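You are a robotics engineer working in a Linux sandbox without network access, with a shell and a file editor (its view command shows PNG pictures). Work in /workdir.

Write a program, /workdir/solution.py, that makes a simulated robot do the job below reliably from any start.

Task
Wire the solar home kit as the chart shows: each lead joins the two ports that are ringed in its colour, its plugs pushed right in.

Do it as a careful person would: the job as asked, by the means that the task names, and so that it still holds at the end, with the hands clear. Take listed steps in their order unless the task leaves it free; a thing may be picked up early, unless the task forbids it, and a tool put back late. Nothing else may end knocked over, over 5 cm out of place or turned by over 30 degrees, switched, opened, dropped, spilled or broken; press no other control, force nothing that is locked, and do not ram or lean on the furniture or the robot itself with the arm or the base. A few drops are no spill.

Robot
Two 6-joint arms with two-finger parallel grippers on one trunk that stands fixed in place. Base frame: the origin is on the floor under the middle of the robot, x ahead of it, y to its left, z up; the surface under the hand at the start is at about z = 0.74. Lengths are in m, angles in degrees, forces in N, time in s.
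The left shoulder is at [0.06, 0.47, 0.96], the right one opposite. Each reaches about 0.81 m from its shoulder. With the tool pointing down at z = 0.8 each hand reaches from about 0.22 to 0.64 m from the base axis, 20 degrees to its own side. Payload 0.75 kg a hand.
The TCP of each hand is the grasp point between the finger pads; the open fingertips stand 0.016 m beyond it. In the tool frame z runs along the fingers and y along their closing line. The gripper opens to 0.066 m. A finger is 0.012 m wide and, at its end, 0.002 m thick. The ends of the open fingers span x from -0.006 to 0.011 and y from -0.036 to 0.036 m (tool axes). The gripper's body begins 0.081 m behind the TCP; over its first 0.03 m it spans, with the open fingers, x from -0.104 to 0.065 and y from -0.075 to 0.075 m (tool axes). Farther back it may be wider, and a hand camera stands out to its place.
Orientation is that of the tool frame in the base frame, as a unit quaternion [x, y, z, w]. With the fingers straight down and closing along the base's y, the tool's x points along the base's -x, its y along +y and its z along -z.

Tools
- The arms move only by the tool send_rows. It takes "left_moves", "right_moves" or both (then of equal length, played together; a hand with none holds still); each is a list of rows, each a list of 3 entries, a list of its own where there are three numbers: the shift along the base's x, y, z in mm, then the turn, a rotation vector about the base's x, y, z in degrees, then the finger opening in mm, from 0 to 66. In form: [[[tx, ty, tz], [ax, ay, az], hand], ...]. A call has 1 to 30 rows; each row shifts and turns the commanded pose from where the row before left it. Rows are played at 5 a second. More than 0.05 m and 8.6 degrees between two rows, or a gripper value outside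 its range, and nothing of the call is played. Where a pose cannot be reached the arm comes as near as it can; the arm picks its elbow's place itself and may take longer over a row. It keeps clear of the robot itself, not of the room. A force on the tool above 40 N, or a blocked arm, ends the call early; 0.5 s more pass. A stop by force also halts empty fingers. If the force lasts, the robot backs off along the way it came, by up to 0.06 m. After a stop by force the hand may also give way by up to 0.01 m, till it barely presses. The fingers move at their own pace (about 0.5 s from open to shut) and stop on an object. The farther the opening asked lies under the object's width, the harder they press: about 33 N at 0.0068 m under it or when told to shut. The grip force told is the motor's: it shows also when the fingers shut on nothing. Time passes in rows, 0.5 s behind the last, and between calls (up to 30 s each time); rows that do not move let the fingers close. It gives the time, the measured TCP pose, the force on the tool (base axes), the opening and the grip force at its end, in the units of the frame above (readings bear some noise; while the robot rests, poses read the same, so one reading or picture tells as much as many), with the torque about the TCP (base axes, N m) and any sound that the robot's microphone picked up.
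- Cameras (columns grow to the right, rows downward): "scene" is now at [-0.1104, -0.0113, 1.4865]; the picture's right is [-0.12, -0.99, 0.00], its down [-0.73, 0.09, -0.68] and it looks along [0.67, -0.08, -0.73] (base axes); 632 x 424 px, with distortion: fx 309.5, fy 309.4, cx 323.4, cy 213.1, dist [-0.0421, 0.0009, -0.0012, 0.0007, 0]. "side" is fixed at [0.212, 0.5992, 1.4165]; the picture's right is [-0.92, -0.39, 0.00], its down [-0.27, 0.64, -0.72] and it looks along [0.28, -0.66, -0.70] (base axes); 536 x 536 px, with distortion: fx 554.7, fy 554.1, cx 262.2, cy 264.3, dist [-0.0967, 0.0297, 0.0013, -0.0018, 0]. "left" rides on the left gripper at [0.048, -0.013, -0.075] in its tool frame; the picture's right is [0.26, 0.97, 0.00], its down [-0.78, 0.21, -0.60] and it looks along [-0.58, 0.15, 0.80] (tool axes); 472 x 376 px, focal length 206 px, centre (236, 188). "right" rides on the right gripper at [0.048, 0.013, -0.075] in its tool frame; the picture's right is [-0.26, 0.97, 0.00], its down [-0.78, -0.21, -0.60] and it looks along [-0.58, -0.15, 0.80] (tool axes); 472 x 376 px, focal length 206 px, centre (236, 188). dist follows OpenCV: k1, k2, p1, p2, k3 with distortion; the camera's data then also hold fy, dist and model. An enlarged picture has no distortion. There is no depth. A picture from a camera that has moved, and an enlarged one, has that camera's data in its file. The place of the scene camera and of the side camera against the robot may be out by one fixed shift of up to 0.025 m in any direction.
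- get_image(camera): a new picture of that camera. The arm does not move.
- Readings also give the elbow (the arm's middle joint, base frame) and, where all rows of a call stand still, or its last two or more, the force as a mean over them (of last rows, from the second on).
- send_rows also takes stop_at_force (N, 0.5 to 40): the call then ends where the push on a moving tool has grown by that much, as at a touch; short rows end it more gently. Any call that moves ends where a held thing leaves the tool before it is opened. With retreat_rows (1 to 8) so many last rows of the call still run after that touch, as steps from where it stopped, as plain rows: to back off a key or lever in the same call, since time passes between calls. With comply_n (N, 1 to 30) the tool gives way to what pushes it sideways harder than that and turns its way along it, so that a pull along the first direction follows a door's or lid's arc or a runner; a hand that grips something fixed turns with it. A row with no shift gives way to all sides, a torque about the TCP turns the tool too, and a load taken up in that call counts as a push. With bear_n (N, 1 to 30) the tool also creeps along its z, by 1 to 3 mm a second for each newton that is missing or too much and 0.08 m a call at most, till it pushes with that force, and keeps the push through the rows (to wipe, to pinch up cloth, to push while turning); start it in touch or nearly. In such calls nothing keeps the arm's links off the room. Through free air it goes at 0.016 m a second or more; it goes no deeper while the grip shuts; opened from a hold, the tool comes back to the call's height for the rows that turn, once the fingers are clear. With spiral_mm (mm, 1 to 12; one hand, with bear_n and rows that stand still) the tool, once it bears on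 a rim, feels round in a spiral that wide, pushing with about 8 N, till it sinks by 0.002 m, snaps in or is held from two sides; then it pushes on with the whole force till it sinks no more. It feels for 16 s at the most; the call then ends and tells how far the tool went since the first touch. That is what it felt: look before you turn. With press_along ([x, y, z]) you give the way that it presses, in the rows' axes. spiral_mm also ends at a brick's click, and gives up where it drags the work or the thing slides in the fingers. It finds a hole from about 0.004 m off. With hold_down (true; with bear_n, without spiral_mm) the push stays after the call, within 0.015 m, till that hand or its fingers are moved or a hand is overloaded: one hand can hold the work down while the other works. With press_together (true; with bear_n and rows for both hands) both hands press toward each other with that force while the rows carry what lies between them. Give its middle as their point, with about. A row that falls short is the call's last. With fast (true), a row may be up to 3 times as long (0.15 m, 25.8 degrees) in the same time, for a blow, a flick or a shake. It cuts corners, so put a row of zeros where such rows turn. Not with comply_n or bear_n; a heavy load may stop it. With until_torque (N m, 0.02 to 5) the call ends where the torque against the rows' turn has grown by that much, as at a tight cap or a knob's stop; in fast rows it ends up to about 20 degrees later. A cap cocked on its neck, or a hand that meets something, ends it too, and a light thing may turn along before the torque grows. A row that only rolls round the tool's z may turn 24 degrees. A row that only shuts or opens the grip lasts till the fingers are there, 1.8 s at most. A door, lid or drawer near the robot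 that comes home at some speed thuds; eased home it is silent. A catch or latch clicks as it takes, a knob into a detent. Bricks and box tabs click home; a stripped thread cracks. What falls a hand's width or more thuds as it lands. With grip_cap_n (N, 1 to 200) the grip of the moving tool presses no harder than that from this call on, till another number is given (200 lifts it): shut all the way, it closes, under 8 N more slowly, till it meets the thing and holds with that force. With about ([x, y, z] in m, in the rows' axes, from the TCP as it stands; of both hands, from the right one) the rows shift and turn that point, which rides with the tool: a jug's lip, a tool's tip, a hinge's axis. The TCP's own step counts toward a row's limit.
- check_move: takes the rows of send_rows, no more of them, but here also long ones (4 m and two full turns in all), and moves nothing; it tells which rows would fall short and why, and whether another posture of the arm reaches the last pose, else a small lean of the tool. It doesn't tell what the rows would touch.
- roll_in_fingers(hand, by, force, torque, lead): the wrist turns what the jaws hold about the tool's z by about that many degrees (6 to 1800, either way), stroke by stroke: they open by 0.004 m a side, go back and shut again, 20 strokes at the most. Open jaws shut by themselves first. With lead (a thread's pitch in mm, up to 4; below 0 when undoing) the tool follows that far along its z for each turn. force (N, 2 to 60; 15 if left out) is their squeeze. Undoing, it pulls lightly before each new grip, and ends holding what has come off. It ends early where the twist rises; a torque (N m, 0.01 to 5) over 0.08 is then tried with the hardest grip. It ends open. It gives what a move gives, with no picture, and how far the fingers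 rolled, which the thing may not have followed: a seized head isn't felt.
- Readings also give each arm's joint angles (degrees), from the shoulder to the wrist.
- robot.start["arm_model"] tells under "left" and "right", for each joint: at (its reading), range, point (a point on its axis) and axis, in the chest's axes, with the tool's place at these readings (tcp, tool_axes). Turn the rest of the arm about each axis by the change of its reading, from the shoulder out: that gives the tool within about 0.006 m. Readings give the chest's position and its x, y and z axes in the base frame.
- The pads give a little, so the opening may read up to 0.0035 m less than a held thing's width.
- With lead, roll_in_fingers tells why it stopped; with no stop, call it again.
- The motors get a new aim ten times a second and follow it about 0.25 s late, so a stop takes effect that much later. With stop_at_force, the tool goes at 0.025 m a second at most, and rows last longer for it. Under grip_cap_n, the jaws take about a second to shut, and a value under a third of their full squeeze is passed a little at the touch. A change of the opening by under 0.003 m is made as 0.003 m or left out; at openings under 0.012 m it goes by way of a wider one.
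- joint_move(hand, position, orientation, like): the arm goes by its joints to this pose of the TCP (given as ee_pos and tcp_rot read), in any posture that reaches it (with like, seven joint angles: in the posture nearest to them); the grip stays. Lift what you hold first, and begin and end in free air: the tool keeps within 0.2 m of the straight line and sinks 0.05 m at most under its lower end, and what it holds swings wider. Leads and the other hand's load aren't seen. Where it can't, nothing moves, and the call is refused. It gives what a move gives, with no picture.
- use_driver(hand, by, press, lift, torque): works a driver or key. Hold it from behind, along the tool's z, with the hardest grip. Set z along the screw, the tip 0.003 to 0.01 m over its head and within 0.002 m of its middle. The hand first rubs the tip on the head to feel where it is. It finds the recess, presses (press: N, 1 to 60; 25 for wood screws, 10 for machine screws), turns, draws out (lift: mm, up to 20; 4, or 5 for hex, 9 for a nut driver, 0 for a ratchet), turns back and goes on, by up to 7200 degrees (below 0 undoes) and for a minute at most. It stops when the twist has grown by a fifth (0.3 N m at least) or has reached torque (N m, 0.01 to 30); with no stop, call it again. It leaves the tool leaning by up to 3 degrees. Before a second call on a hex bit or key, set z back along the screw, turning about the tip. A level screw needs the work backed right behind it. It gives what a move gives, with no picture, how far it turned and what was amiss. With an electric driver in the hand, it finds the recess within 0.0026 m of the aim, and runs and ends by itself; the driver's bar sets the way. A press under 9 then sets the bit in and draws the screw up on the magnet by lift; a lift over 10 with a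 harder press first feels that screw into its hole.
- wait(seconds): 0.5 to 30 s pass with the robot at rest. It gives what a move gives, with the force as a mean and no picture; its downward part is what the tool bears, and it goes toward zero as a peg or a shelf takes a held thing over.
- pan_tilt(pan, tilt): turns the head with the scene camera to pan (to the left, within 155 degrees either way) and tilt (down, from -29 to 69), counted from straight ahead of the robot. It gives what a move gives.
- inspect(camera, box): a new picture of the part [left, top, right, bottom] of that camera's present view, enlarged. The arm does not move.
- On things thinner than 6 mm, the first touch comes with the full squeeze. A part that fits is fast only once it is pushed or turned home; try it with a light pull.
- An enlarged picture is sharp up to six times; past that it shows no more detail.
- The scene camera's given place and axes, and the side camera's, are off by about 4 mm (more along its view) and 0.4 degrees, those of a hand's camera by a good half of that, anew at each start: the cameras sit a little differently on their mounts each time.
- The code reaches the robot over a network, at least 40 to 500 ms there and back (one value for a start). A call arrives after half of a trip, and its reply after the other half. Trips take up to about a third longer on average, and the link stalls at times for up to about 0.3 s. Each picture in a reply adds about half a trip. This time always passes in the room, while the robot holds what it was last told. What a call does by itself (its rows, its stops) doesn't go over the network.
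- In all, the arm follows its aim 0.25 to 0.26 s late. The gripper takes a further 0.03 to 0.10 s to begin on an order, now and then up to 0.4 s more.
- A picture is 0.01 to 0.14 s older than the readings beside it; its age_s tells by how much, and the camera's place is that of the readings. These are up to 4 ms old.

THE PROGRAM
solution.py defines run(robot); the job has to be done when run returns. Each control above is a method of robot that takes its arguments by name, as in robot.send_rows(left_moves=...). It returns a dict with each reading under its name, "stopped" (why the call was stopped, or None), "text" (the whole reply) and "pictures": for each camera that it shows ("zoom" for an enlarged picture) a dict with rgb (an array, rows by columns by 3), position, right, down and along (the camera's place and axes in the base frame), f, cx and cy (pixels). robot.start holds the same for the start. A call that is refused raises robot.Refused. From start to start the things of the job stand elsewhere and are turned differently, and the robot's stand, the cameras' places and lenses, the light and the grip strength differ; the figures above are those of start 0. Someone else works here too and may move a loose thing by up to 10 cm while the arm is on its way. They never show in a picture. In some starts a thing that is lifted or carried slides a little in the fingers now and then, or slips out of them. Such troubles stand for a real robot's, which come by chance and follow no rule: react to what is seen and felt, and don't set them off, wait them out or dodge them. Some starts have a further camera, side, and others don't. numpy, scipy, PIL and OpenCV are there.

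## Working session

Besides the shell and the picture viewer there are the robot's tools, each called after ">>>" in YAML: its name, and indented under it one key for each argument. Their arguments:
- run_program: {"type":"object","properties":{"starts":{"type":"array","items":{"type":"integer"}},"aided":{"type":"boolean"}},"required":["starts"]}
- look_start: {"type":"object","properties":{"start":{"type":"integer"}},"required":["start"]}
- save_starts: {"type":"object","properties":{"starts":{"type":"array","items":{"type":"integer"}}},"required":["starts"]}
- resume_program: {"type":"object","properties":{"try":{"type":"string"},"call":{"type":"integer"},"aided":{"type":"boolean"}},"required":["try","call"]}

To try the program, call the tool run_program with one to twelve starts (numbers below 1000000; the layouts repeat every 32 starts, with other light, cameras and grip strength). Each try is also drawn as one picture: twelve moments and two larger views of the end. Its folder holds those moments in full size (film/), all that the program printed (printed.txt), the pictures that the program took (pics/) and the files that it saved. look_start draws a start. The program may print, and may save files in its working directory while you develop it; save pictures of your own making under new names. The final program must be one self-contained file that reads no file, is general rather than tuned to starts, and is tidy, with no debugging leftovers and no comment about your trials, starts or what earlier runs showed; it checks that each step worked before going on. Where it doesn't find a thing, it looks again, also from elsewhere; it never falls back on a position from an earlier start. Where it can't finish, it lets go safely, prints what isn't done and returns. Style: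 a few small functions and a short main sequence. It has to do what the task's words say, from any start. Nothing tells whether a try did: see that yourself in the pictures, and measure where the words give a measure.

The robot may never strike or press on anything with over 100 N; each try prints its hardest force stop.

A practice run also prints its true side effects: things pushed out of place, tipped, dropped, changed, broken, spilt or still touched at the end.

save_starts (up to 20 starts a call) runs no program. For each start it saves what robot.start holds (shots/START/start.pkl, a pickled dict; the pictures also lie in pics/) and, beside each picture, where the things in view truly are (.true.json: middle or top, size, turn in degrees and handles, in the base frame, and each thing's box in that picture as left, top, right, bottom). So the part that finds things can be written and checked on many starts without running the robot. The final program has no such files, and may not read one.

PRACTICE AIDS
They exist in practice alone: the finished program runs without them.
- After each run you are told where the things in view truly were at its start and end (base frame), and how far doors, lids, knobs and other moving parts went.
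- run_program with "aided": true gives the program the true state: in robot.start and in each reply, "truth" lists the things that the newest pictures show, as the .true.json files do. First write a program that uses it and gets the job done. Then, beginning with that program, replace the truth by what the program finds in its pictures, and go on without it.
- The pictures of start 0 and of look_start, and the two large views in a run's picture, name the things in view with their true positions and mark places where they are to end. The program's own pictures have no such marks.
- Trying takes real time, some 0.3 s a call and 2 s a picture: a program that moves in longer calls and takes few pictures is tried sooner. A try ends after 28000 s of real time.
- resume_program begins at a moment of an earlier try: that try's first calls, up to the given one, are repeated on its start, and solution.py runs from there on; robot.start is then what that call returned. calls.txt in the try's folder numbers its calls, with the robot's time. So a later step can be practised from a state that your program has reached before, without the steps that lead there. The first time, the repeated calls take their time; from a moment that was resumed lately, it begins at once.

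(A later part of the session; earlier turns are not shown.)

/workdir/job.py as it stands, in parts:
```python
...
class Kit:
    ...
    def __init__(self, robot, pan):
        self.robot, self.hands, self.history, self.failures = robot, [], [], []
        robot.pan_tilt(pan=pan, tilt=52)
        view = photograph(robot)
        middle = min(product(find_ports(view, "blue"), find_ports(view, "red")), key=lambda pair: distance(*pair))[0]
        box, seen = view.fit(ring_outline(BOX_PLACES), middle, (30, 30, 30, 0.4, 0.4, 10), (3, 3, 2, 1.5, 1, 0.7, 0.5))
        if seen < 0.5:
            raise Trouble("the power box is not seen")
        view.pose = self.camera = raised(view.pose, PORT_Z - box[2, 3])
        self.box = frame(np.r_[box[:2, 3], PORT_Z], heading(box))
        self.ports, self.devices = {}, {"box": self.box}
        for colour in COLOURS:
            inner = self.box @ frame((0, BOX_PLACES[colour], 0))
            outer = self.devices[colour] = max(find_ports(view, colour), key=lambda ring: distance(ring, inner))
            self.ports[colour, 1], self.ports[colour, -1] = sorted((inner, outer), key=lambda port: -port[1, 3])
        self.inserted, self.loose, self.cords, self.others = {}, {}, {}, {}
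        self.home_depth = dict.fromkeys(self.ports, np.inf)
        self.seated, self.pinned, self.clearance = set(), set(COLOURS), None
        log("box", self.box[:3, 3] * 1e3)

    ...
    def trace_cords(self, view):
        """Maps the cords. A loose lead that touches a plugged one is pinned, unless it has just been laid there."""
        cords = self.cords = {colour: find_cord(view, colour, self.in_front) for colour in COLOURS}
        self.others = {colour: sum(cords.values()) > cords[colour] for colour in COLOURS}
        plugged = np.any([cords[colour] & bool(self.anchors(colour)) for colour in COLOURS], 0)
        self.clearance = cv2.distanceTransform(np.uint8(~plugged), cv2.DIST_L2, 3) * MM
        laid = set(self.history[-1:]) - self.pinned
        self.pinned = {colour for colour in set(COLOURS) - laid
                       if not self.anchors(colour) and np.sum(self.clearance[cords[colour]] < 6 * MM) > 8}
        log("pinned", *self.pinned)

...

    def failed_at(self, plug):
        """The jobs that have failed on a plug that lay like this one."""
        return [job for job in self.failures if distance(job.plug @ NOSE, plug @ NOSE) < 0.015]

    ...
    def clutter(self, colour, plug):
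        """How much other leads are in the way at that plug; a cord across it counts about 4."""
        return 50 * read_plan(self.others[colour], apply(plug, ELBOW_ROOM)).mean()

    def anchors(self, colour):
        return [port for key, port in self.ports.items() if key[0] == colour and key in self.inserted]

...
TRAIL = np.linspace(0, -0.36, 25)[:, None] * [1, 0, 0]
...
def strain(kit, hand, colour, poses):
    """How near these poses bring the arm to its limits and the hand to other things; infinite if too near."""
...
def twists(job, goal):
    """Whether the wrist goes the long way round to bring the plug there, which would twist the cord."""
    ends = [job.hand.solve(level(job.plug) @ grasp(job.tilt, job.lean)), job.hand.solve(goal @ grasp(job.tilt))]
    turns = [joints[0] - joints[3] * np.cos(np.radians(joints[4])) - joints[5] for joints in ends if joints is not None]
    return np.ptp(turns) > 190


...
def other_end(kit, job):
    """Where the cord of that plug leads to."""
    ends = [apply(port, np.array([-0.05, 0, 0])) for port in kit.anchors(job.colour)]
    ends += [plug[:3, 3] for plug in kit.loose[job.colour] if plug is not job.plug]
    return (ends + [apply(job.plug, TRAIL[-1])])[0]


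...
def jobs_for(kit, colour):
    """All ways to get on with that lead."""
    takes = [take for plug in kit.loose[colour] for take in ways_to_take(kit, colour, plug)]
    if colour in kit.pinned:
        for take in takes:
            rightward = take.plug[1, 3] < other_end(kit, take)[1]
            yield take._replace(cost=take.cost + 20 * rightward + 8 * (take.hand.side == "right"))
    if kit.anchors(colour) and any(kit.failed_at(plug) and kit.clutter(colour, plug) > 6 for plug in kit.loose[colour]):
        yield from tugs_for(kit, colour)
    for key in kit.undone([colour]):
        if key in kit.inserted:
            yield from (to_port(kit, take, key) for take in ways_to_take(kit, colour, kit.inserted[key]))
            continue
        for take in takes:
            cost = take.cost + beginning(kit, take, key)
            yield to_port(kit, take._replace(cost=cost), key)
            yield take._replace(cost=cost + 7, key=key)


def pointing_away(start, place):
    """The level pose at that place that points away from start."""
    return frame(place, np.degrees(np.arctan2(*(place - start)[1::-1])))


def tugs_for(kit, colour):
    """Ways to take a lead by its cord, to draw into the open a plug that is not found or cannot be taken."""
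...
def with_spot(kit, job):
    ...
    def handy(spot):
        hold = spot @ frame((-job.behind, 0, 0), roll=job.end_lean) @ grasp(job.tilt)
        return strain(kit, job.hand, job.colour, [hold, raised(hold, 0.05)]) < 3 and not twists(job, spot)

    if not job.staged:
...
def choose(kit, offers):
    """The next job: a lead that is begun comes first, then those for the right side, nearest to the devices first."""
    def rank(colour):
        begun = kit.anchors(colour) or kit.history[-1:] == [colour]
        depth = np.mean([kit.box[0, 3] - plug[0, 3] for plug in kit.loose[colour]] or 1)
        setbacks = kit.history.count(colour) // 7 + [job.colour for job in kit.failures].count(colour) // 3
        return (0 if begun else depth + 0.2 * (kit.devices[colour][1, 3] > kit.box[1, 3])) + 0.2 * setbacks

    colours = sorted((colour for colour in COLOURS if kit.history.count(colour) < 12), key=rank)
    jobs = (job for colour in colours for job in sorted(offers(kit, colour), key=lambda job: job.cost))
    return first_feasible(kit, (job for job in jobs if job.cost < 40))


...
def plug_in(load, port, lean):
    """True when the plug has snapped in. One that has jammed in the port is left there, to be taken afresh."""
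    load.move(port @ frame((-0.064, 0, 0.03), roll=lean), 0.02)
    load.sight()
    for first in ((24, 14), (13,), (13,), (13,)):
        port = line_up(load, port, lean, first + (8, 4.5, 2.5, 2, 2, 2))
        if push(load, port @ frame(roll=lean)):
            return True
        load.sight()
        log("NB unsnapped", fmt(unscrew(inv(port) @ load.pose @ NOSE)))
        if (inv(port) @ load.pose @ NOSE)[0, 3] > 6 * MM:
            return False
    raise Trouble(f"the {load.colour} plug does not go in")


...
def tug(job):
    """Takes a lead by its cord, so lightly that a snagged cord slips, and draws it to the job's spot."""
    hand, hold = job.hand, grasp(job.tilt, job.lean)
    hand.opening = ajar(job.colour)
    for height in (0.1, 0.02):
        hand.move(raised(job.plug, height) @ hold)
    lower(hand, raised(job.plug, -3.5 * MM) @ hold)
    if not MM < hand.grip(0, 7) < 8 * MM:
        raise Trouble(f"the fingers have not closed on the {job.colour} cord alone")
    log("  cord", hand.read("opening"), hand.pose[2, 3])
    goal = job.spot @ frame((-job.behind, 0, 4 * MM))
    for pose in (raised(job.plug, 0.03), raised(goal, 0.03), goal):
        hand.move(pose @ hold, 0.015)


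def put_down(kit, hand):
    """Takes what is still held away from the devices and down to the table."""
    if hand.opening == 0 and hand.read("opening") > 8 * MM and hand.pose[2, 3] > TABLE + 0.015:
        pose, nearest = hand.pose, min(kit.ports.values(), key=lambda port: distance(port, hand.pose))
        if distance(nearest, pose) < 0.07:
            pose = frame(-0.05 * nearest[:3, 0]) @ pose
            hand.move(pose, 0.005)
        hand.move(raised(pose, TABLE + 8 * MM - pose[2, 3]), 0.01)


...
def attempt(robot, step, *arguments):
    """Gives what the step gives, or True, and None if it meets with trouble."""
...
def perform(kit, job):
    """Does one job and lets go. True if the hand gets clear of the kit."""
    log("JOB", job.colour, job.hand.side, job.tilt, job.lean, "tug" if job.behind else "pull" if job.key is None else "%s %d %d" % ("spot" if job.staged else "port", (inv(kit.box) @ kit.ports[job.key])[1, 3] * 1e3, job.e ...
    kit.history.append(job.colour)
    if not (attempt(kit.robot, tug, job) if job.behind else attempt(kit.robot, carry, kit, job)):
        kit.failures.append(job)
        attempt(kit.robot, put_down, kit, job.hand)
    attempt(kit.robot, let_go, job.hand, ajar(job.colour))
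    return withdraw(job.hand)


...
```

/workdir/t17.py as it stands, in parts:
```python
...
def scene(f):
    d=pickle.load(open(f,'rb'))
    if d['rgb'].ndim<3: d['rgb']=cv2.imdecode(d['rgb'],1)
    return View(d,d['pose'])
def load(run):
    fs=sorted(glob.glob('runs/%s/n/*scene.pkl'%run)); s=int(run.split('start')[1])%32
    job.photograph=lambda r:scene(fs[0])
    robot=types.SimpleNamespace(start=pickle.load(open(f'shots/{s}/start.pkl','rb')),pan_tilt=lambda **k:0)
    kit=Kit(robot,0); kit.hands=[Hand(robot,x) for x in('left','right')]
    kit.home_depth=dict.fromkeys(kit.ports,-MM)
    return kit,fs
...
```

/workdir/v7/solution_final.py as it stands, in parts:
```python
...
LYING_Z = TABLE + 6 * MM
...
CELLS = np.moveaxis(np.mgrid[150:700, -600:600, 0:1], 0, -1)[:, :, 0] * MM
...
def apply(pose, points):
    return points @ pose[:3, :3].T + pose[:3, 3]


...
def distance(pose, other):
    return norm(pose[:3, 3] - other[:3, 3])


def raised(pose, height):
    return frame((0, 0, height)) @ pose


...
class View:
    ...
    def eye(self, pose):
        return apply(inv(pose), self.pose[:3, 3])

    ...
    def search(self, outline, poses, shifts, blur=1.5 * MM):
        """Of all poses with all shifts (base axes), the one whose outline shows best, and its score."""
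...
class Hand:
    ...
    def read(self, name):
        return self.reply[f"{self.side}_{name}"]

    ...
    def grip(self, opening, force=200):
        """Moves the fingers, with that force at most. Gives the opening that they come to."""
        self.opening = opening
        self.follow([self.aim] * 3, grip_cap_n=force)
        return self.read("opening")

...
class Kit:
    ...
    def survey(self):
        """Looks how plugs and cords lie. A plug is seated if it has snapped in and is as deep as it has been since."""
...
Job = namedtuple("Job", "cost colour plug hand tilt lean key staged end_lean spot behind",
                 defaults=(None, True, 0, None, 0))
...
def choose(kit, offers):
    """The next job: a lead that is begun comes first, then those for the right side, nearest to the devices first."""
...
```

View /workdir/v/a.png

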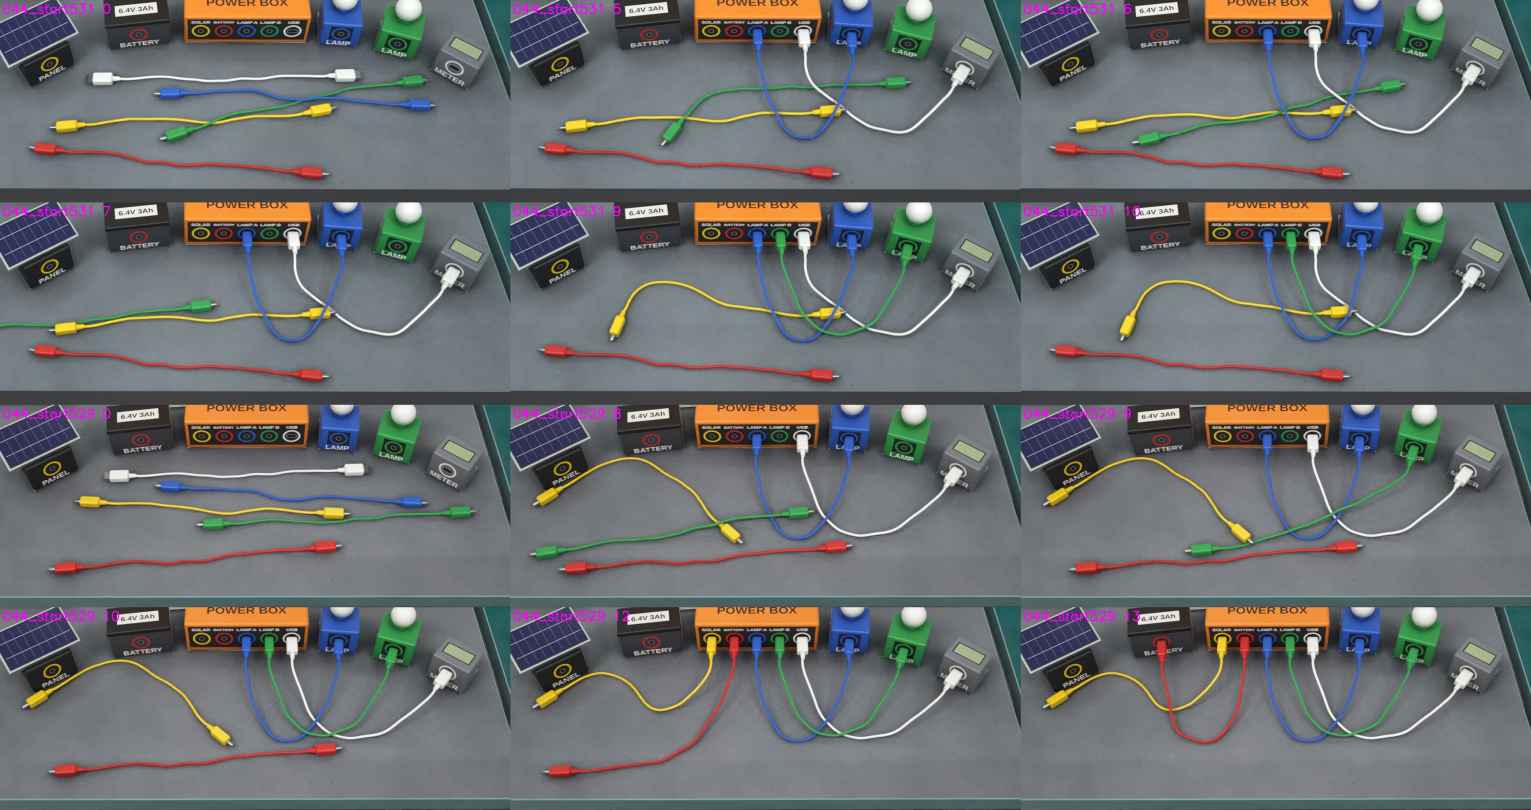

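```bash
cd /workdir && python3 - <<'E'
s=open('job.py').read()
def rep(a,b):
    global s
    assert s.count(a)==1,(s.count(a),a)
    s=s.replace(a,b)
rep('''self.robot, self.hands, self.history, self.failures = robot, [], [], []''',
    '''self.robot, self.hands, self.history, self.failures, self.pulls = robot, [], [], [], 0''')
rep('''"""Maps the cords. A loose lead that touches a plugged one is pinned, unless it has just been laid there."""''',
    '''"""Maps the cords. A loose lead that touches a plugged one is pinned, unless it has just been laid on top."""''')
rep('''laid = set(self.history[-1:]) - self.pinned
''','''laid = {colour for colour in self.history[-1:] if colour not in self.pinned or self.pulls > 1}
''')
rep('''    def failed_at(self, plug):''','''    def record(self, job, worked):
        """Notes a job, and how often in a row its lead has been pulled."""
        self.pulls = self.pulls * (self.history[-1:] == [job.colour]) + (worked and job.key is None)
        self.history.append(job.colour)
        if not worked:
            self.failures.append(job)

    def failed_at(self, plug):''')
rep('''            rightward = take.plug[1, 3] < other_end(kit, take)[1]
            yield take._replace(cost=take.cost + 20 * rightward + 8 * (take.hand.side == "right"))
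    if kit.anchors(colour) and any(kit.failed_at(plug) and kit.clutter(colour, plug) > 6 for plug in kit.loose[colour]):
        yield from tugs_for(kit, colour)
''','''            straight = pointing_away(other_end(kit, take), take.plug[:3, 3])
            awkward = 20 * (straight[1, 0] < 0) + 12 * twists(take, straight) + 8 * (take.hand.side == "right")
            yield take._replace(cost=take.cost + awkward)
    crowded = any(kit.failed_at(plug) and kit.clutter(colour, plug) > 6 for plug in kit.loose[colour])
    if kit.anchors(colour) and kit.loose[colour] and (crowded or not takes):
        yield from tugs_for(kit, colour)
''')
rep('''        return strain(kit, job.hand, job.colour, [hold, raised(hold, 0.05)]) < 3 and not twists(job, spot)
''','''        return strain(kit, job.hand, job.colour, [hold, raised(hold, 0.05)]) < 3 and not (job.key and twists(job, spot))
''')
rep('''setbacks = kit.history.count(colour) // 7 + [job.colour for job in kit.failures].count(colour) // 3''',
    '''setbacks = kit.history.count(colour) // 7 + sum(len(kit.failed_at(plug)) for plug in kit.loose[colour]) // 3''')
rep('''kit.history.count(colour) < 12''','''kit.history.count(colour) < 15''')
rep('''for first in ((24, 14), (13,), (13,), (13,)):''','''for first in [(24, 14)] + 5 * [(13,)]:''')
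rep('''    """Takes what is still held away from the devices and down to the table."""''',
    '''    """Takes what is still held away from the devices and down to the table, so lightly that a jammed plug slips."""''')
rep('''        if distance(nearest, pose) < 0.07:
''','''        hand.grip(0, 7)
        if distance(nearest, pose) < 0.07:
''')
rep('''    kit.history.append(job.colour)
    if not (attempt(kit.robot, tug, job) if job.behind else attempt(kit.robot, carry, kit, job)):
        kit.failures.append(job)
''','''    worked = attempt(kit.robot, tug, job) if job.behind else attempt(kit.robot, carry, kit, job)
    kit.record(job, bool(worked))
    if not worked:
''')
open('job.py','w').write(s)
E
cat t17.py
```

```text
# offline planning check on saved surveys: t17.py RUN idx...
import pickle,types,time,sys,glob
import job,arm
from job import *
job.log=arm.log=print; job.note=lambda *a,**k:None
np.set_printoptions(precision=0,suppress=True)
def scene(f):
    d=pickle.load(open(f,'rb'))
    if d['rgb'].ndim<3: d['rgb']=cv2.imdecode(d['rgb'],1)
    return View(d,d['pose'])
def load(run):
    fs=sorted(glob.glob('runs/%s/n/*scene.pkl'%run)); s=int(run.split('start')[1])%32
    job.photograph=lambda r:scene(fs[0])
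    robot=types.SimpleNamespace(start=pickle.load(open(f'shots/{s}/start.pkl','rb')),pan_tilt=lambda **k:0)
    kit=Kit(robot,0); kit.hands=[Hand(robot,x) for x in('left','right')]
    kit.home_depth=dict.fromkeys(kit.ports,-MM)
    return kit,fs
def show(kit,j): return j and '%s %s %s y%d t%d l%d/%d c%.1f'%(j.colour,'pull' if j.key is None else '%s%d'%('S' if j.staged else 'P',(inv(kit.box)@kit.ports[j.key])[1,3]*1e3),j.hand.side,j.plug[1,3]*1e3,j.tilt,j.lean,j.end_lean,j.cost)
if __name__=='__main__':
    kit,fs=load(sys.argv[1])
    for i in map(int,sys.argv[2:]):
        job.photograph=lambda r:scene(fs[i]); kit.survey(); t=time.time(); j=choose(kit,jobs_for); print('>>',i,show(kit,j),'%.1fs'%(time.time()-t))
```

```bash
cd /workdir && python3 t17.py 044_start531 5 6 9 | grep ">>\|spot"; python3 t17.py 044_start529 10 11 | grep ">>\|spot"; python3 t17.py 042_start211 9 10 | grep ">>\|spot"; python3 t17.py 045_start543 21 | grep ">>\|spot"
cat > t51.py <<'E'
# replay planner over a run's surveys and compare with the logged job
from t17 import *
import re
job.log=arm.log=lambda *a:None
for d in sorted(sum([glob.glob(g) for g in sys.argv[1:]],[])):
    run=d.split('/')[1]; kit,fs=load(run); L=open(d+'/dev.txt').read().split('\npinned')[1:]; out=[]
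    for i,(f,l) in enumerate(zip(fs,L)):
        job.photograph=lambda r:scene(f); kit.survey(); j=choose(kit,jobs_for); m=re.search(r'\nJOB (.*)',l)
        if not m: break
        w=m[1].split(); old=(w[0],w[1],w[4]); new=j and (j.colour,j.hand.side,'tug' if j.behind else 'pull' if j.key is None else 'spot' if j.staged else 'port')
        if old!=new: out.append('%d:%s->%s'%(i,'/'.join(old),new and '/'.join(new)))
        if not j or old[0]!=new[0]: j=Job(0,w[0],(kit.loose[w[0]]+[np.eye(4)])[0],None,0,0)
        kit.record(j._replace(key=None if w[4]=='pull' else 1),'TROUBLE' not in l)
    print(run,*out,flush=True)
E
nproc; (ls -d runs/04[45]* | xargs -P 8 -n 1 timeout 520 python3 t51.py) 2>&1 | sort
```

```text
  spot [-165.  165.] 104
>> 5 green pull right y45 t20 l0/0 c11.7 2.2s
  spot [-150.  405.] 97
>> 6 green pull left y88 t20 l16/0 c2.9 1.4s
  spot [-165.  390.] 95
>> 9 yellow pull left y118 t20 l0/0 c12.4 1.5s
>> 10 yellow P66 left y42 t20 l0/0 c4.8 0.6s
  spot [-135.   15.] -104
>> 11 yellow S274 left y200 t20 l0/0 c5.9 4.5s
  spot [-135.   75.] -127
>> 9 yellow S274 left y106 t20 l0/0 c29.4 15.3s
>> 10 yellow P66 left y1 t30 l0/0 c23.3 1.7s
  spot [-195.  435.] 92
>> 21 white pull left y402 t20 l0/0 c0.4 1.4s
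2
Still running in the background as job /tmp/bash_jobs.1000/9c55588db0f2 (pid 12161).
```

```bash
cd /workdir && kill -- -$(cat /tmp/bash_jobs.1000/9c55588db0f2/pid); sleep 1; pkill -f t51.py; python3 t17.py 042_start211 9 | cut -c1-200; python3 - <<'E'
s=open('job.py').read()
def rep(a,b):
    global s
    assert s.count(a)==1,(s.count(a),a)
    s=s.replace(a,b)
rep('''    """Where the cord of that plug leads to."""
    ends = [apply(port, np.array([-0.05, 0, 0])) for port in kit.anchors(job.colour)]
    ends += [plug[:3, 3] for plug in kit.loose[job.colour] if plug is not job.plug]
    return (ends + [apply(job.plug, TRAIL[-1])])[0]
''','''    """Where the cord of that plug leads to: a port, the other plug or, if that is hidden, the cord's farthest part."""
    ends = [apply(port, np.array([-0.05, 0, 0])) for port in kit.anchors(job.colour)]
    ends += [plug[:3, 3] for plug in kit.loose[job.colour] if plug is not job.plug]
    if ends:
        return ends[0]
    cord = np.r_[CELLS[kit.cords[job.colour]] + [0, 0, LYING_Z], apply(job.plug, TRAIL[:5])]
    spans = norm(cord - job.plug[:3, 3], axis=1)
    return cord[np.argmax(spans * (spans < norm(TRAIL[-1])))]
''')
open('job.py','w').write(s)
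E
python3 t17.py 042_start211 9 10 | cut -c1-200
```

```text
box [456. -75. 772.]
pinned yellow
in b1:0.8 b-1:0.7 g1:0.8 g-1:1.2 w1:0.8 w-1:0.3
loose y:313,106,170,c0.0 r:276,192,83,c0.0 r:245,-148,-94,c0.0
  spot [-135.   75.] -127
>> 9 yellow S274 left y106 t20 l0/0 c29.4 13.4s
box [456. -75. 772.]
pinned yellow
in b1:0.8 b-1:0.7 g1:0.8 g-1:1.2 w1:0.8 w-1:0.3
loose y:313,106,170,c0.0 r:276,192,83,c0.0 r:245,-148,-94,c0.0
  spot [-180.  390.] 99
>> 9 yellow pull left y106 t20 l0/0 c12.4 0.5s
pinned yellow
in b1:0.8 b-1:0.7 g1:0.8 g-1:1.1 w1:0.9 w-1:0.3
loose y:322,1,-126,c0.0 r:276,192,83,c0.0 r:245,-148,-94,c0.0
  spot [-180.  390.] 99
>> 10 yellow pull left y1 t20 l0/0 c0.4 0.7s
```

```bash
cd /workdir && ./build.sh arm.py job.py && echo built
```

```text
built
```

>>> run_program:
  starts: [563,595,568,600,569,575,561,558,557,573]

```text
start 563: the program ran to its end; ended at 842 s after 644 calls; force stops 0; side effects: none; picture: runs/046_start563/film.png
truly, at the start (base frame, m): yellow test lead middle [0.321, -0.008, 0.743]; yellow plug middle [0.308, 0.162, 0.746], turned 7.0 degrees; yellow plug middle [0.334, -0.179, 0.746], turned -168.0 degrees; red test lead middle [0.258, 0.015, 0.743]; red plug middle [0.274, 0.185, 0.746], turned -6.0 degrees; red plug middle [0.241, -0.155, 0.746], turned 174.0 degrees; blue test lead middle [0.357, -0.144, 0.744]; blue plug middle [0.361, 0.026, 0.746], turned 2.0 degrees; blue plug middle [0.343, -0.314, 0.746], turned 177.0 degrees; green test lead middle [0.349, -0.146, 0.743]; green plug middle [0.297, 0.016, 0.746], turned 20.0 degrees; green plug middle [0.383, -0.313, 0.746], turned -172.0 degrees; white test lead middle [0.39, -0.049, 0.743]; white plug middle [0.385, 0.121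, 0.746], turned 1.0 degrees; white plug middle [0.392, -0.22, 0.746], turned -179.0 degrees; wiring chart middle [0.633, -0.09, 0.904], turned -87.0 degrees
truly, at the end (base frame, m): yellow test lead middle [0.334, 0.061, 0.757]; yellow plug middle [0.38, 0.184, 0.773], turned -55.0 degrees; yellow plug middle [0.438, -0.016, 0.772], turned -90.0 degrees; red test lead middle [0.345, 0.006, 0.756]; red plug middle [0.431, 0.071, 0.772], turned -82.0 degrees; red plug middle [0.438, -0.049, 0.772], turned -90.0 degrees; blue test lead middle [0.347, -0.137, 0.757]; blue plug middle [0.437, -0.082, 0.772], turned -90.0 degrees; blue plug middle [0.433, -0.216, 0.772], turned -97.0 degrees; green test lead middle [0.343, -0.189, 0.759]; green plug middle [0.438, -0.115, 0.772], turned -90.0 degrees; green plug middle [0.416, -0.29, 0.772], turned -110.0 degrees; white test lead middle [0.334, -0.228, 0.756]; white plug middle [0.438, -0.149, 0.772], turned -90.0 degrees; white plug middle [0.375, -0.357, 0.772], turned -128.0 degrees; lantern cell middle [0.252, -0.68, 0.756], turned -90.0 degrees
truly, parts that move: white flat box right front ear turns from 90 (shut) to 0 (open) degrees: -0 at the start, -0 to -0 on the way, -0 at the end

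start 595: the program ran to its end; ended at 913 s after 686 calls; force stops 0; side effects: none; picture: runs/046_start595/film.png
truly, at the start (base frame, m): yellow test lead middle [0.321, -0.008, 0.743]; yellow plug middle [0.308, 0.162, 0.746], turned 7.0 degrees; yellow plug middle [0.334, -0.179, 0.746], turned -168.0 degrees; red test lead middle [0.258, 0.015, 0.743]; red plug middle [0.274, 0.185, 0.746], turned -6.0 degrees; red plug middle [0.241, -0.155, 0.746], turned 174.0 degrees; blue test lead middle [0.357, -0.144, 0.744]; blue plug middle [0.361, 0.026, 0.746], turned 2.0 degrees; blue plug middle [0.343, -0.314, 0.746], turned 177.0 degrees; green test lead middle [0.349, -0.146, 0.743]; green plug middle [0.297, 0.016, 0.746], turned 20.0 degrees; green plug middle [0.383, -0.313, 0.746], turned -172.0 degrees; white test lead middle [0.39, -0.049, 0.743]; white plug middle [0.385, 0.121, 0.746], turned 1.0 degrees; white plug middle [0.392, -0.22, 0.746], turned -179.0 degrees; wiring chart middle [0.633, -0.09, 0.904], turned -87.0 degrees
truly, at the end (base frame, m): yellow test lead middle [0.334, 0.06, 0.755]; yellow plug middle [0.38, 0.184, 0.772], turned -55.0 degrees; yellow plug middle [0.438, -0.016, 0.772], turned -90.0 degrees; red test lead middle [0.345, 0.005, 0.757]; red plug middle [0.431, 0.071, 0.772], turned -82.0 degrees; red plug middle [0.438, -0.05, 0.772], turned -89.0 degrees; blue test lead middle [0.348, -0.139, 0.757]; blue plug middle [0.438, -0.082, 0.772], turned -90.0 degrees; blue plug middle [0.433, -0.216, 0.772], turned -95.0 degrees; green test lead middle [0.344, -0.187, 0.759]; green plug middle [0.438, -0.116, 0.772], turned -89.0 degrees; green plug middle [0.415, -0.29, 0.773], turned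 -110.0 degrees; white test lead middle [0.34, -0.229, 0.756]; white plug middle [0.438, -0.149, 0.772], turned -90.0 degrees; white plug middle [0.375, -0.357, 0.771], turned -128.0 degrees; lantern cell middle [0.252, -0.68, 0.756], turned -90.0 degrees
truly, parts that move: white flat box right front ear turns from 90 (shut) to 0 (open) degrees: -0 at the start, -0 to -0 on the way, -0 at the end

start 568: the program ran to its end; ended at 1163 s after 842 calls; force stops 1, the hardest at 40 N; side effects: none; picture: runs/046_start568/film.png
truly, at the start (base frame, m): yellow test lead middle [0.334, -0.041, 0.743]; yellow plug middle [0.315, 0.129, 0.746], turned 3.0 degrees; yellow plug middle [0.369, -0.208, 0.746], turned -165.0 degrees; red test lead middle [0.41, 0.025, 0.744]; red plug middle [0.353, 0.183, 0.746], turned 12.0 degrees; red plug middle [0.423, -0.134, 0.746], turned 157.0 degrees; blue test lead middle [0.379, -0.139, 0.743]; blue plug middle [0.365, 0.031, 0.746], turned 6.0 degrees; blue plug middle [0.385, -0.309, 0.746], turned -179.0 degrees; green test lead middle [0.323, -0.122, 0.743]; green plug middle [0.301, 0.047, 0.746], turned 7.0 degrees; green plug middle [0.344, -0.291, 0.746], turned -175.0 degrees; white test lead middle [0.402, -0.044, 0.743]; white plug middle [0.406, 0.121, 0.746], turned 10.0 degrees; white plug middle [0.401, -0.211, 0.746], turned -166.0 degrees; wiring chart middle [0.633, -0.047, 0.904], turned -90.0 degrees
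truly, at the end (base frame, m): yellow test lead middle [0.333, 0.061, 0.757]; yellow plug middle [0.38, 0.184, 0.771], turned -55.0 degrees; yellow plug middle [0.438, -0.016, 0.772], turned -90.0 degrees; red test lead middle [0.347, 0.014, 0.761]; red plug middle [0.431, 0.071, 0.772], turned -107.0 degrees; red plug middle [0.438, -0.05, 0.772], turned -87.0 degrees; blue test lead middle [0.347, -0.14, 0.757]; blue plug middle [0.438, -0.083, 0.772], turned -90.0 degrees; blue plug middle [0.432, -0.216, 0.772], turned -96.0 degrees; green test lead middle [0.344, -0.187, 0.759]; green plug middle [0.438, -0.115, 0.772], turned -91.0 degrees; green plug middle [0.415, -0.29, 0.773], turned -110.0 degrees; white test lead middle [0.341, -0.219, 0.756]; white plug middle [0.437, -0.148, 0.772], turned -91.0 degrees; white plug middle [0.376, -0.356, 0.772], turned -129.0 degrees; lantern cell middle [0.251, -0.681, 0.756], turned -90.0 degrees
truly, parts that move: white flat box right front ear turns from 90 (shut) to 0 (open) degrees: -0 at the start, -0 to -0 on the way, -0 at the end
stopped in row 5 (right hand): the force on the tool passed its limit at 40 N (the readings are from after the stop); the commanded pose is now the measured one
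the fingers have not closed on the green plug alone

start 600: the program ran to its end; ended at 1027 s after 889 calls; force stops 0; side effects: none; picture: runs/046_start600/film.png
truly, at the start (base frame, m): yellow test lead middle [0.334, -0.041, 0.743]; yellow plug middle [0.315, 0.129, 0.746], turned 3.0 degrees; yellow plug middle [0.369, -0.208, 0.746], turned -165.0 degrees; red test lead middle [0.41, 0.025, 0.744]; red plug middle [0.353, 0.183, 0.746], turned 12.0 degrees; red plug middle [0.423, -0.134, 0.746], turned 157.0 degrees; blue test lead middle [0.379, -0.139, 0.743]; blue plug middle [0.365, 0.031, 0.746], turned 6.0 degrees; blue plug middle [0.385, -0.309, 0.746], turned -179.0 degrees; green test lead middle [0.323, -0.122, 0.743]; green plug middle [0.301, 0.047, 0.746], turned 7.0 degrees; green plug middle [0.344, -0.291, 0.746], turned -175.0 degrees; white test lead middle [0.402, -0.044, 0.743]; white plug middle [0.406, 0.121, 0.746], turned 10.0 degrees; white plug middle [0.401, -0.211, 0.746], turned -166.0 degrees; wiring chart middle [0.633, -0.047, 0.904], turned -90.0 degrees
truly, at the end (base frame, m): yellow test lead middle [0.334, 0.062, 0.755]; yellow plug middle [0.38, 0.184, 0.772], turned -55.0 degrees; yellow plug middle [0.438, -0.016, 0.772], turned -90.0 degrees; red test lead middle [0.364, 0.008, 0.763]; red plug middle [0.438, -0.049, 0.772], turned 89.0 degrees; red plug middle [0.431, 0.071, 0.772], turned 95.0 degrees; blue test lead middle [0.346, -0.149, 0.76]; blue plug middle [0.437, -0.083, 0.772], turned -90.0 degrees; blue plug middle [0.433, -0.216, 0.772], turned -96.0 degrees; green test lead middle [0.344, -0.187, 0.761]; green plug middle [0.438, -0.115, 0.772], turned -90.0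 degrees; green plug middle [0.415, -0.291, 0.773], turned -110.0 degrees; white test lead middle [0.339, -0.221, 0.755]; white plug middle [0.437, -0.148, 0.772], turned -91.0 degrees; white plug middle [0.375, -0.357, 0.772], turned -128.0 degrees; lantern cell middle [0.251, -0.681, 0.756], turned -90.0 degrees
truly, parts that move: white flat box right front ear turns from 90 (shut) to 0 (open) degrees: -0 at the start, -0 to -0 on the way, -0 at the end
something keeps the fingers off the plug
stopped in row 5 (left hand): the held thing left the tool; the commanded pose is now the measured one

start 569: the program ran to its end; ended at 1193 s after 780 calls; force stops 0; side effects: none; picture: runs/046_start569/film.png
truly, at the start (base frame, m): yellow test lead middle [0.379, 0.013, 0.743]; yellow plug middle [0.377, 0.183, 0.746], turned 1.0 degrees; yellow plug middle [0.381, -0.158, 0.746], turned -179.0 degrees; red test lead middle [0.445, 0.112, 0.743]; red plug middle [0.404, 0.276, 0.746], turned 10.0 degrees; red plug middle [0.471, -0.05, 0.746], turned 169.0 degrees; blue test lead middle [0.414, -0.091, 0.743]; blue plug middle [0.423, 0.079, 0.746], turned -3.0 degrees; blue plug middle [0.403, -0.262, 0.746], turned 177.0 degrees; green test lead middle [0.326, -0.069, 0.743]; green plug middle [0.346, 0.1, 0.746], turned -7.0 degrees; green plug middle [0.305, -0.239, 0.746], turned 173.0 degrees; white test lead middle [0.468, -0.017, 0.744]; white plug middle [0.457, 0.148, 0.746], turned 21.0 degrees; white plug middle [0.455, -0.187, 0.746], turned -179.0 degrees; wiring chart middle [0.678, -0.022, 0.904], turned -87.0 degrees
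truly, at the end (base frame, m): yellow test lead middle [0.384, 0.111, 0.755]; yellow plug middle [0.43, 0.234, 0.771], turned -55.0 degrees; yellow plug middle [0.488, 0.033, 0.772], turned -90.0 degrees; red test lead middle [0.395, 0.054, 0.758]; red plug middle [0.481, 0.121, 0.772], turned -82.0 degrees; red plug middle [0.488, 0.0, 0.772], turned -90.0 degrees; blue test lead middle [0.397, -0.091, 0.757]; blue plug middle [0.488, -0.032, 0.772], turned -90.0 degrees; blue plug middle [0.483, -0.166, 0.772], turned -96.0 degrees; green test lead middle [0.393, -0.14, 0.759]; green plug middle [0.488, -0.066, 0.772], turned -89.0 degrees; green plug middle [0.466, -0.241, 0.772], turned -110.0 degrees; white test lead middle [0.393, -0.17, 0.759]; white plug middle [0.488, -0.099, 0.772], turned -90.0 degrees; white plug middle [0.425, -0.307, 0.772], turned -128.0 degrees; lantern cell middle [0.301, -0.631, 0.756], turned -90.0 degrees
truly, parts that move: white flat box right front ear turns from 90 (shut) to 0 (open) degrees: -0 at the start, -0 to -0 on the way, -0 at the end

start 575: the program ran to its end; ended at 1598 s after 1256 calls; force stops 0; side effects: none; picture: runs/046_start575/film.png
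truly, at the start (base frame, m): yellow test lead middle [0.401, 0.07, 0.743]; yellow plug middle [0.422, 0.239, 0.746], turned -7.0 degrees; yellow plug middle [0.379, -0.099, 0.746], turned 173.0 degrees; red test lead middle [0.321, 0.129, 0.743]; red plug middle [0.31, 0.299, 0.746], turned 3.0 degrees; red plug middle [0.33, -0.041, 0.746], turned -177.0 degrees; blue test lead middle [0.412, -0.052, 0.743]; blue plug middle [0.425, 0.119, 0.746], turned -5.0 degrees; blue plug middle [0.398, -0.222, 0.746], turned 176.0 degrees; green test lead middle [0.357, -0.014, 0.743]; green plug middle [0.353, 0.156, 0.746], turned 1.0 degrees; green plug middle [0.36, -0.185, 0.746], turned -179.0 degrees; white test lead middle [0.46, 0.029, 0.743]; white plug middle [0.468, 0.199, 0.746], turned -3.0 degrees; white plug middle [0.451, -0.142, 0.746], turned 177.0 degrees; wiring chart middle [0.692, 0.06, 0.904], turned -92.0 degrees
truly, at the end (base frame, m): yellow test lead middle [0.384, 0.162, 0.756]; yellow plug middle [0.43, 0.284, 0.772], turned -55.0 degrees; yellow plug middle [0.488, 0.084, 0.772], turned -90.0 degrees; red test lead middle [0.395, 0.107, 0.757]; red plug middle [0.481, 0.171, 0.772], turned -83.0 degrees; red plug middle [0.488, 0.051, 0.772], turned -90.0 degrees; blue test lead middle [0.397, -0.045, 0.757]; blue plug middle [0.488, 0.018, 0.772], turned -90.0 degrees; blue plug middle [0.483, -0.116, 0.772], turned -96.0 degrees; green test lead middle [0.393, -0.09, 0.759]; green plug middle [0.488, -0.015, 0.772], turned -90.0 degrees; green plug middle [0.466, -0.191, 0.772], turned -110.0 degrees; white test lead middle [0.342, -0.131, 0.756]; white plug middle [0.327, 0.002, 0.749], turned -164.0 degrees; white plug middle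 [0.425, -0.257, 0.772], turned -127.0 degrees; lantern cell middle [0.301, -0.581, 0.756], turned -90.0 degrees
truly, parts that move: white flat box right front ear turns from 90 (shut) to 0 (open) degrees: -0 at the start, -0 to -0 on the way, -0 at the end
the fingers have not closed on the blue plug alone
the fingers have not closed on the blue plug alone
the blue plug is not seen in the fingers
Not done: the left white port has no plug right in.
Not done: the right white port has no plug right in.

start 561: the program ran to its end; ended at 1143 s after 829 calls; force stops 0; side effects: none; picture: runs/046_start561/film.png
truly, at the start (base frame, m): yellow test lead middle [0.393, 0.067, 0.743]; yellow plug middle [0.402, 0.238, 0.746], turned -3.0 degrees; yellow plug middle [0.382, -0.103, 0.746], turned 177.0 degrees; red test lead middle [0.313, 0.082, 0.743]; red plug middle [0.296, 0.252, 0.746], turned 5.0 degrees; red plug middle [0.328, -0.088, 0.746], turned -175.0 degrees; blue test lead middle [0.415, -0.044, 0.743]; blue plug middle [0.429, 0.126, 0.746], turned -5.0 degrees; blue plug middle [0.4, -0.214, 0.746], turned 175.0 degrees; green test lead middle [0.374, -0.108, 0.743]; green plug middle [0.364, 0.063, 0.746], turned 3.0 degrees; green plug middle [0.383, -0.278, 0.746], turned -177.0 degrees; white test lead middle [0.454, 0.032, 0.743]; white plug middle [0.448, 0.202, 0.746], turned 2.0 degrees; white plug middle [0.459, -0.139, 0.746], turned -178.0 degrees; wiring chart middle [0.678, 0.011, 0.904], turned -85.0 degrees
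truly, at the end (base frame, m): yellow test lead middle [0.384, 0.162, 0.757]; yellow plug middle [0.43, 0.284, 0.772], turned -55.0 degrees; yellow plug middle [0.488, 0.084, 0.772], turned -90.0 degrees; red test lead middle [0.395, 0.106, 0.757]; red plug middle [0.481, 0.171, 0.771], turned -82.0 degrees; red plug middle [0.488, 0.051, 0.772], turned -90.0 degrees; blue test lead middle [0.397, -0.04, 0.757]; blue plug middle [0.488, 0.018, 0.772], turned -90.0 degrees; blue plug middle [0.483, -0.116, 0.772], turned -96.0 degrees; green test lead middle [0.41, -0.099, 0.757]; green plug middle [0.488, -0.016, 0.772], turned -90.0 degrees; green plug middle [0.465, -0.191, 0.771], turned -110.0 degrees; white test lead middle [0.384, -0.128, 0.756]; white plug middle [0.487, -0.049, 0.772], turned -90.0 degrees; white plug middle [0.425, -0.257, 0.772], turned -128.0 degrees; lantern cell middle [0.301, -0.581, 0.756], turned -90.0 degrees
the white plug does not go in

start 558: the program ran to its end; ended at 1414 s after 1103 calls; force stops 0; side effects: none; picture: runs/046_start558/film.png
truly, at the start (base frame, m): yellow test lead middle [0.325, -0.038, 0.743]; yellow plug middle [0.308, 0.132, 0.746], turned 5.0 degrees; yellow plug middle [0.341, -0.208, 0.746], turned -175.0 degrees; red test lead middle [0.253, -0.026, 0.744]; red plug middle [0.24, 0.144, 0.746], turned 4.0 degrees; red plug middle [0.267, -0.197, 0.746], turned -170.0 degrees; blue test lead middle [0.369, -0.122, 0.743]; blue plug middle [0.367, 0.049, 0.746], turned 0.0 degrees; blue plug middle [0.369, -0.292, 0.746], turned -180.0 degrees; green test lead middle [0.284, -0.202, 0.743]; green plug middle [0.236, -0.039, 0.746], turned 6.0 degrees; green plug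 middle [0.337, -0.365, 0.746], turned -164.0 degrees; white test lead middle [0.383, -0.049, 0.743]; white plug middle [0.381, 0.122, 0.746], turned 0.0 degrees; white plug middle [0.383, -0.219, 0.746], turned -180.0 degrees; wiring chart middle [0.62, -0.202, 0.904], turned -90.0 degrees
truly, at the end (base frame, m): yellow test lead middle [0.335, 0.072, 0.754]; yellow plug middle [0.38, 0.184, 0.772], turned -55.0 degrees; yellow plug middle [0.438, -0.016, 0.772], turned -91.0 degrees; red test lead middle [0.347, 0.013, 0.754]; red plug middle [0.431, 0.07, 0.772], turned -82.0 degrees; red plug middle [0.438, -0.049, 0.771], turned -90.0 degrees; blue test lead middle [0.35, -0.132, 0.756]; blue plug middle [0.438, -0.082, 0.772], turned -90.0 degrees; blue plug middle [0.433, -0.216, 0.772], turned -96.0 degrees; green test lead middle [0.369, -0.033, 0.76]; green plug middle [0.437, -0.115, 0.772], turned -91.0 degrees; green plug middle [0.261, 0.008, 0.747], turned 96.0 degrees; white test lead middle [0.333, -0.229, 0.757]; white plug middle [0.437, -0.149, 0.773], turned -90.0 degrees; white plug middle [0.374, -0.356, 0.772], turned -126.0 degrees; lantern cell middle [0.251, -0.681, 0.756], turned -90.0 degrees
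truly, parts that move: white flat box right front ear turns from 90 (shut) to 0 (open) degrees: -0 at the start, -0 to -0 on the way, -0 at the end
stopped in row 2 (right hand): the held thing left the tool; the commanded pose is now the measured one
the fingers have not closed on the green plug alone
the fingers have not closed on the green plug alone
the fingers have not closed on the green cord alone
the fingers have not closed on the green cord alone
the fingers have not closed on the green cord alone
the fingers have not closed on the green cord alone
the fingers have not closed on the green cord alone
the fingers have not closed on the green cord alone
something holds the left hand back
something holds the left hand back
the fingers have not closed on the yellow plug alone
Not done: the right green port has no plug right in.

start 557: the program ran to its end; ended at 918 s after 618 calls; force stops 0; side effects: none; picture: runs/046_start557/film.png
truly, at the start (base frame, m): yellow test lead middle [0.473, 0.167, 0.743]; yellow plug middle [0.462, 0.337, 0.746], turned 0.0 degrees; yellow plug middle [0.453, 0.003, 0.746], turned 157.0 degrees; red test lead middle [0.392, 0.16, 0.743]; red plug middle [0.39, 0.329, 0.746], turned -8.0 degrees; red plug middle [0.393, -0.008, 0.746], turned 170.0 degrees; blue test lead middle [0.467, 0.066, 0.743]; blue plug middle [0.429, 0.231, 0.746], turned 19.0 degrees; blue plug middle [0.474, -0.104, 0.746], turned -178.0 degrees; green test lead middle [0.373, 0.068, 0.744]; green plug middle [0.403, 0.236, 0.746], turned -7.0 degrees; green plug middle [0.352, -0.1, 0.746], turned 178.0 degrees; white test lead middle [0.498, 0.133, 0.743]; white plug middle [0.497, 0.303, 0.746], turned 0.0 degrees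; white plug middle [0.497, -0.038, 0.746], turned -180.0 degrees; wiring chart middle [0.742, 0.058, 0.904], turned -89.0 degrees
truly, at the end (base frame, m): yellow test lead middle [0.436, 0.26, 0.761]; yellow plug middle [0.48, 0.384, 0.772], turned 125.0 degrees; yellow plug middle [0.538, 0.183, 0.772], turned 90.0 degrees; red test lead middle [0.445, 0.207, 0.756]; red plug middle [0.531, 0.271, 0.772], turned -83.0 degrees; red plug middle [0.538, 0.151, 0.772], turned -90.0 degrees; blue test lead middle [0.453, 0.075, 0.759]; blue plug middle [0.538, 0.118, 0.772], turned -91.0 degrees; blue plug middle [0.533, -0.016, 0.772], turned -97.0 degrees; green test lead middle [0.444, 0.011, 0.759]; green plug middle [0.538, 0.085, 0.772], turned -91.0 degrees; green plug middle [0.516, -0.091, 0.772], turned -110.0 degrees; white test lead middle [0.44, -0.021, 0.756]; white plug middle [0.537, 0.052, 0.772], turned -90.0 degrees; white plug middle [0.476, -0.157, 0.772], turned -128.0 degrees; dimmer board middle [0.365, -0.557, 0.777], turned -90.0 degrees
truly, parts that move: white flat box right front ear turns from 90 (shut) to 0 (open) degrees: -0 at the start, -0 to -0 on the way, -0 at the end

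start 573: the program ran to its end; ended at 896 s after 694 calls; force stops 1, the hardest at 40 N; side effects: none; picture: runs/046_start573/film.png
truly, at the start (base frame, m): yellow test lead middle [0.386, 0.062, 0.743]; yellow plug middle [0.386, 0.233, 0.746], turned 0.0 degrees; yellow plug middle [0.384, -0.108, 0.746], turned 180.0 degrees; red test lead middle [0.326, 0.115, 0.743]; red plug middle [0.321, 0.286, 0.746], turned 0.0 degrees; red plug middle [0.335, -0.055, 0.746], turned -176.0 degrees; blue test lead middle [0.417, 0.004, 0.743]; blue plug middle [0.416, 0.174, 0.746], turned 0.0 degrees; blue plug middle [0.417, -0.167, 0.746], turned -180.0 degrees; green test lead middle [0.323, -0.064, 0.743]; green plug middle [0.355, 0.103, 0.746], turned -11.0 degrees; green plug middle [0.29, -0.232, 0.746], turned 169.0 degrees; white test lead middle [0.459, 0.008, 0.743]; white plug middle [0.463, 0.178, 0.746], turned -2.0 degrees; white plug middle [0.453, -0.162, 0.746], turned 178.0 degrees
truly, at the end (base frame, m): yellow test lead middle [0.384, 0.161, 0.756]; yellow plug middle [0.43, 0.284, 0.772], turned -55.0 degrees; yellow plug middle [0.488, 0.084, 0.772], turned -90.0 degrees; red test lead middle [0.395, 0.107, 0.758]; red plug middle [0.481, 0.171, 0.773], turned -82.0 degrees; red plug middle [0.488, 0.051, 0.772], turned -90.0 degrees; blue test lead middle [0.398, -0.044, 0.755]; blue plug middle [0.488, 0.018, 0.772], turned -90.0 degrees; blue plug middle [0.483, -0.116, 0.772], turned -96.0 degrees; green test lead middle [0.404, -0.07, 0.757]; green plug middle [0.488, -0.015, 0.772], turned -92.0 degrees; green plug middle [0.466, -0.189, 0.772], turned -114.0 degrees; white test lead middle [0.402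, -0.121, 0.758]; white plug middle [0.487, -0.049, 0.772], turned -90.0 degrees; white plug middle [0.425, -0.256, 0.772], turned -128.0 degrees; lantern cell middle [0.302, -0.58, 0.756], turned -90.0 degrees
truly, parts that move: white flat box right front ear turns from 90 (shut) to 0 (open) degrees: -0 at the start, -0 to -0 on the way, -0 at the end
```

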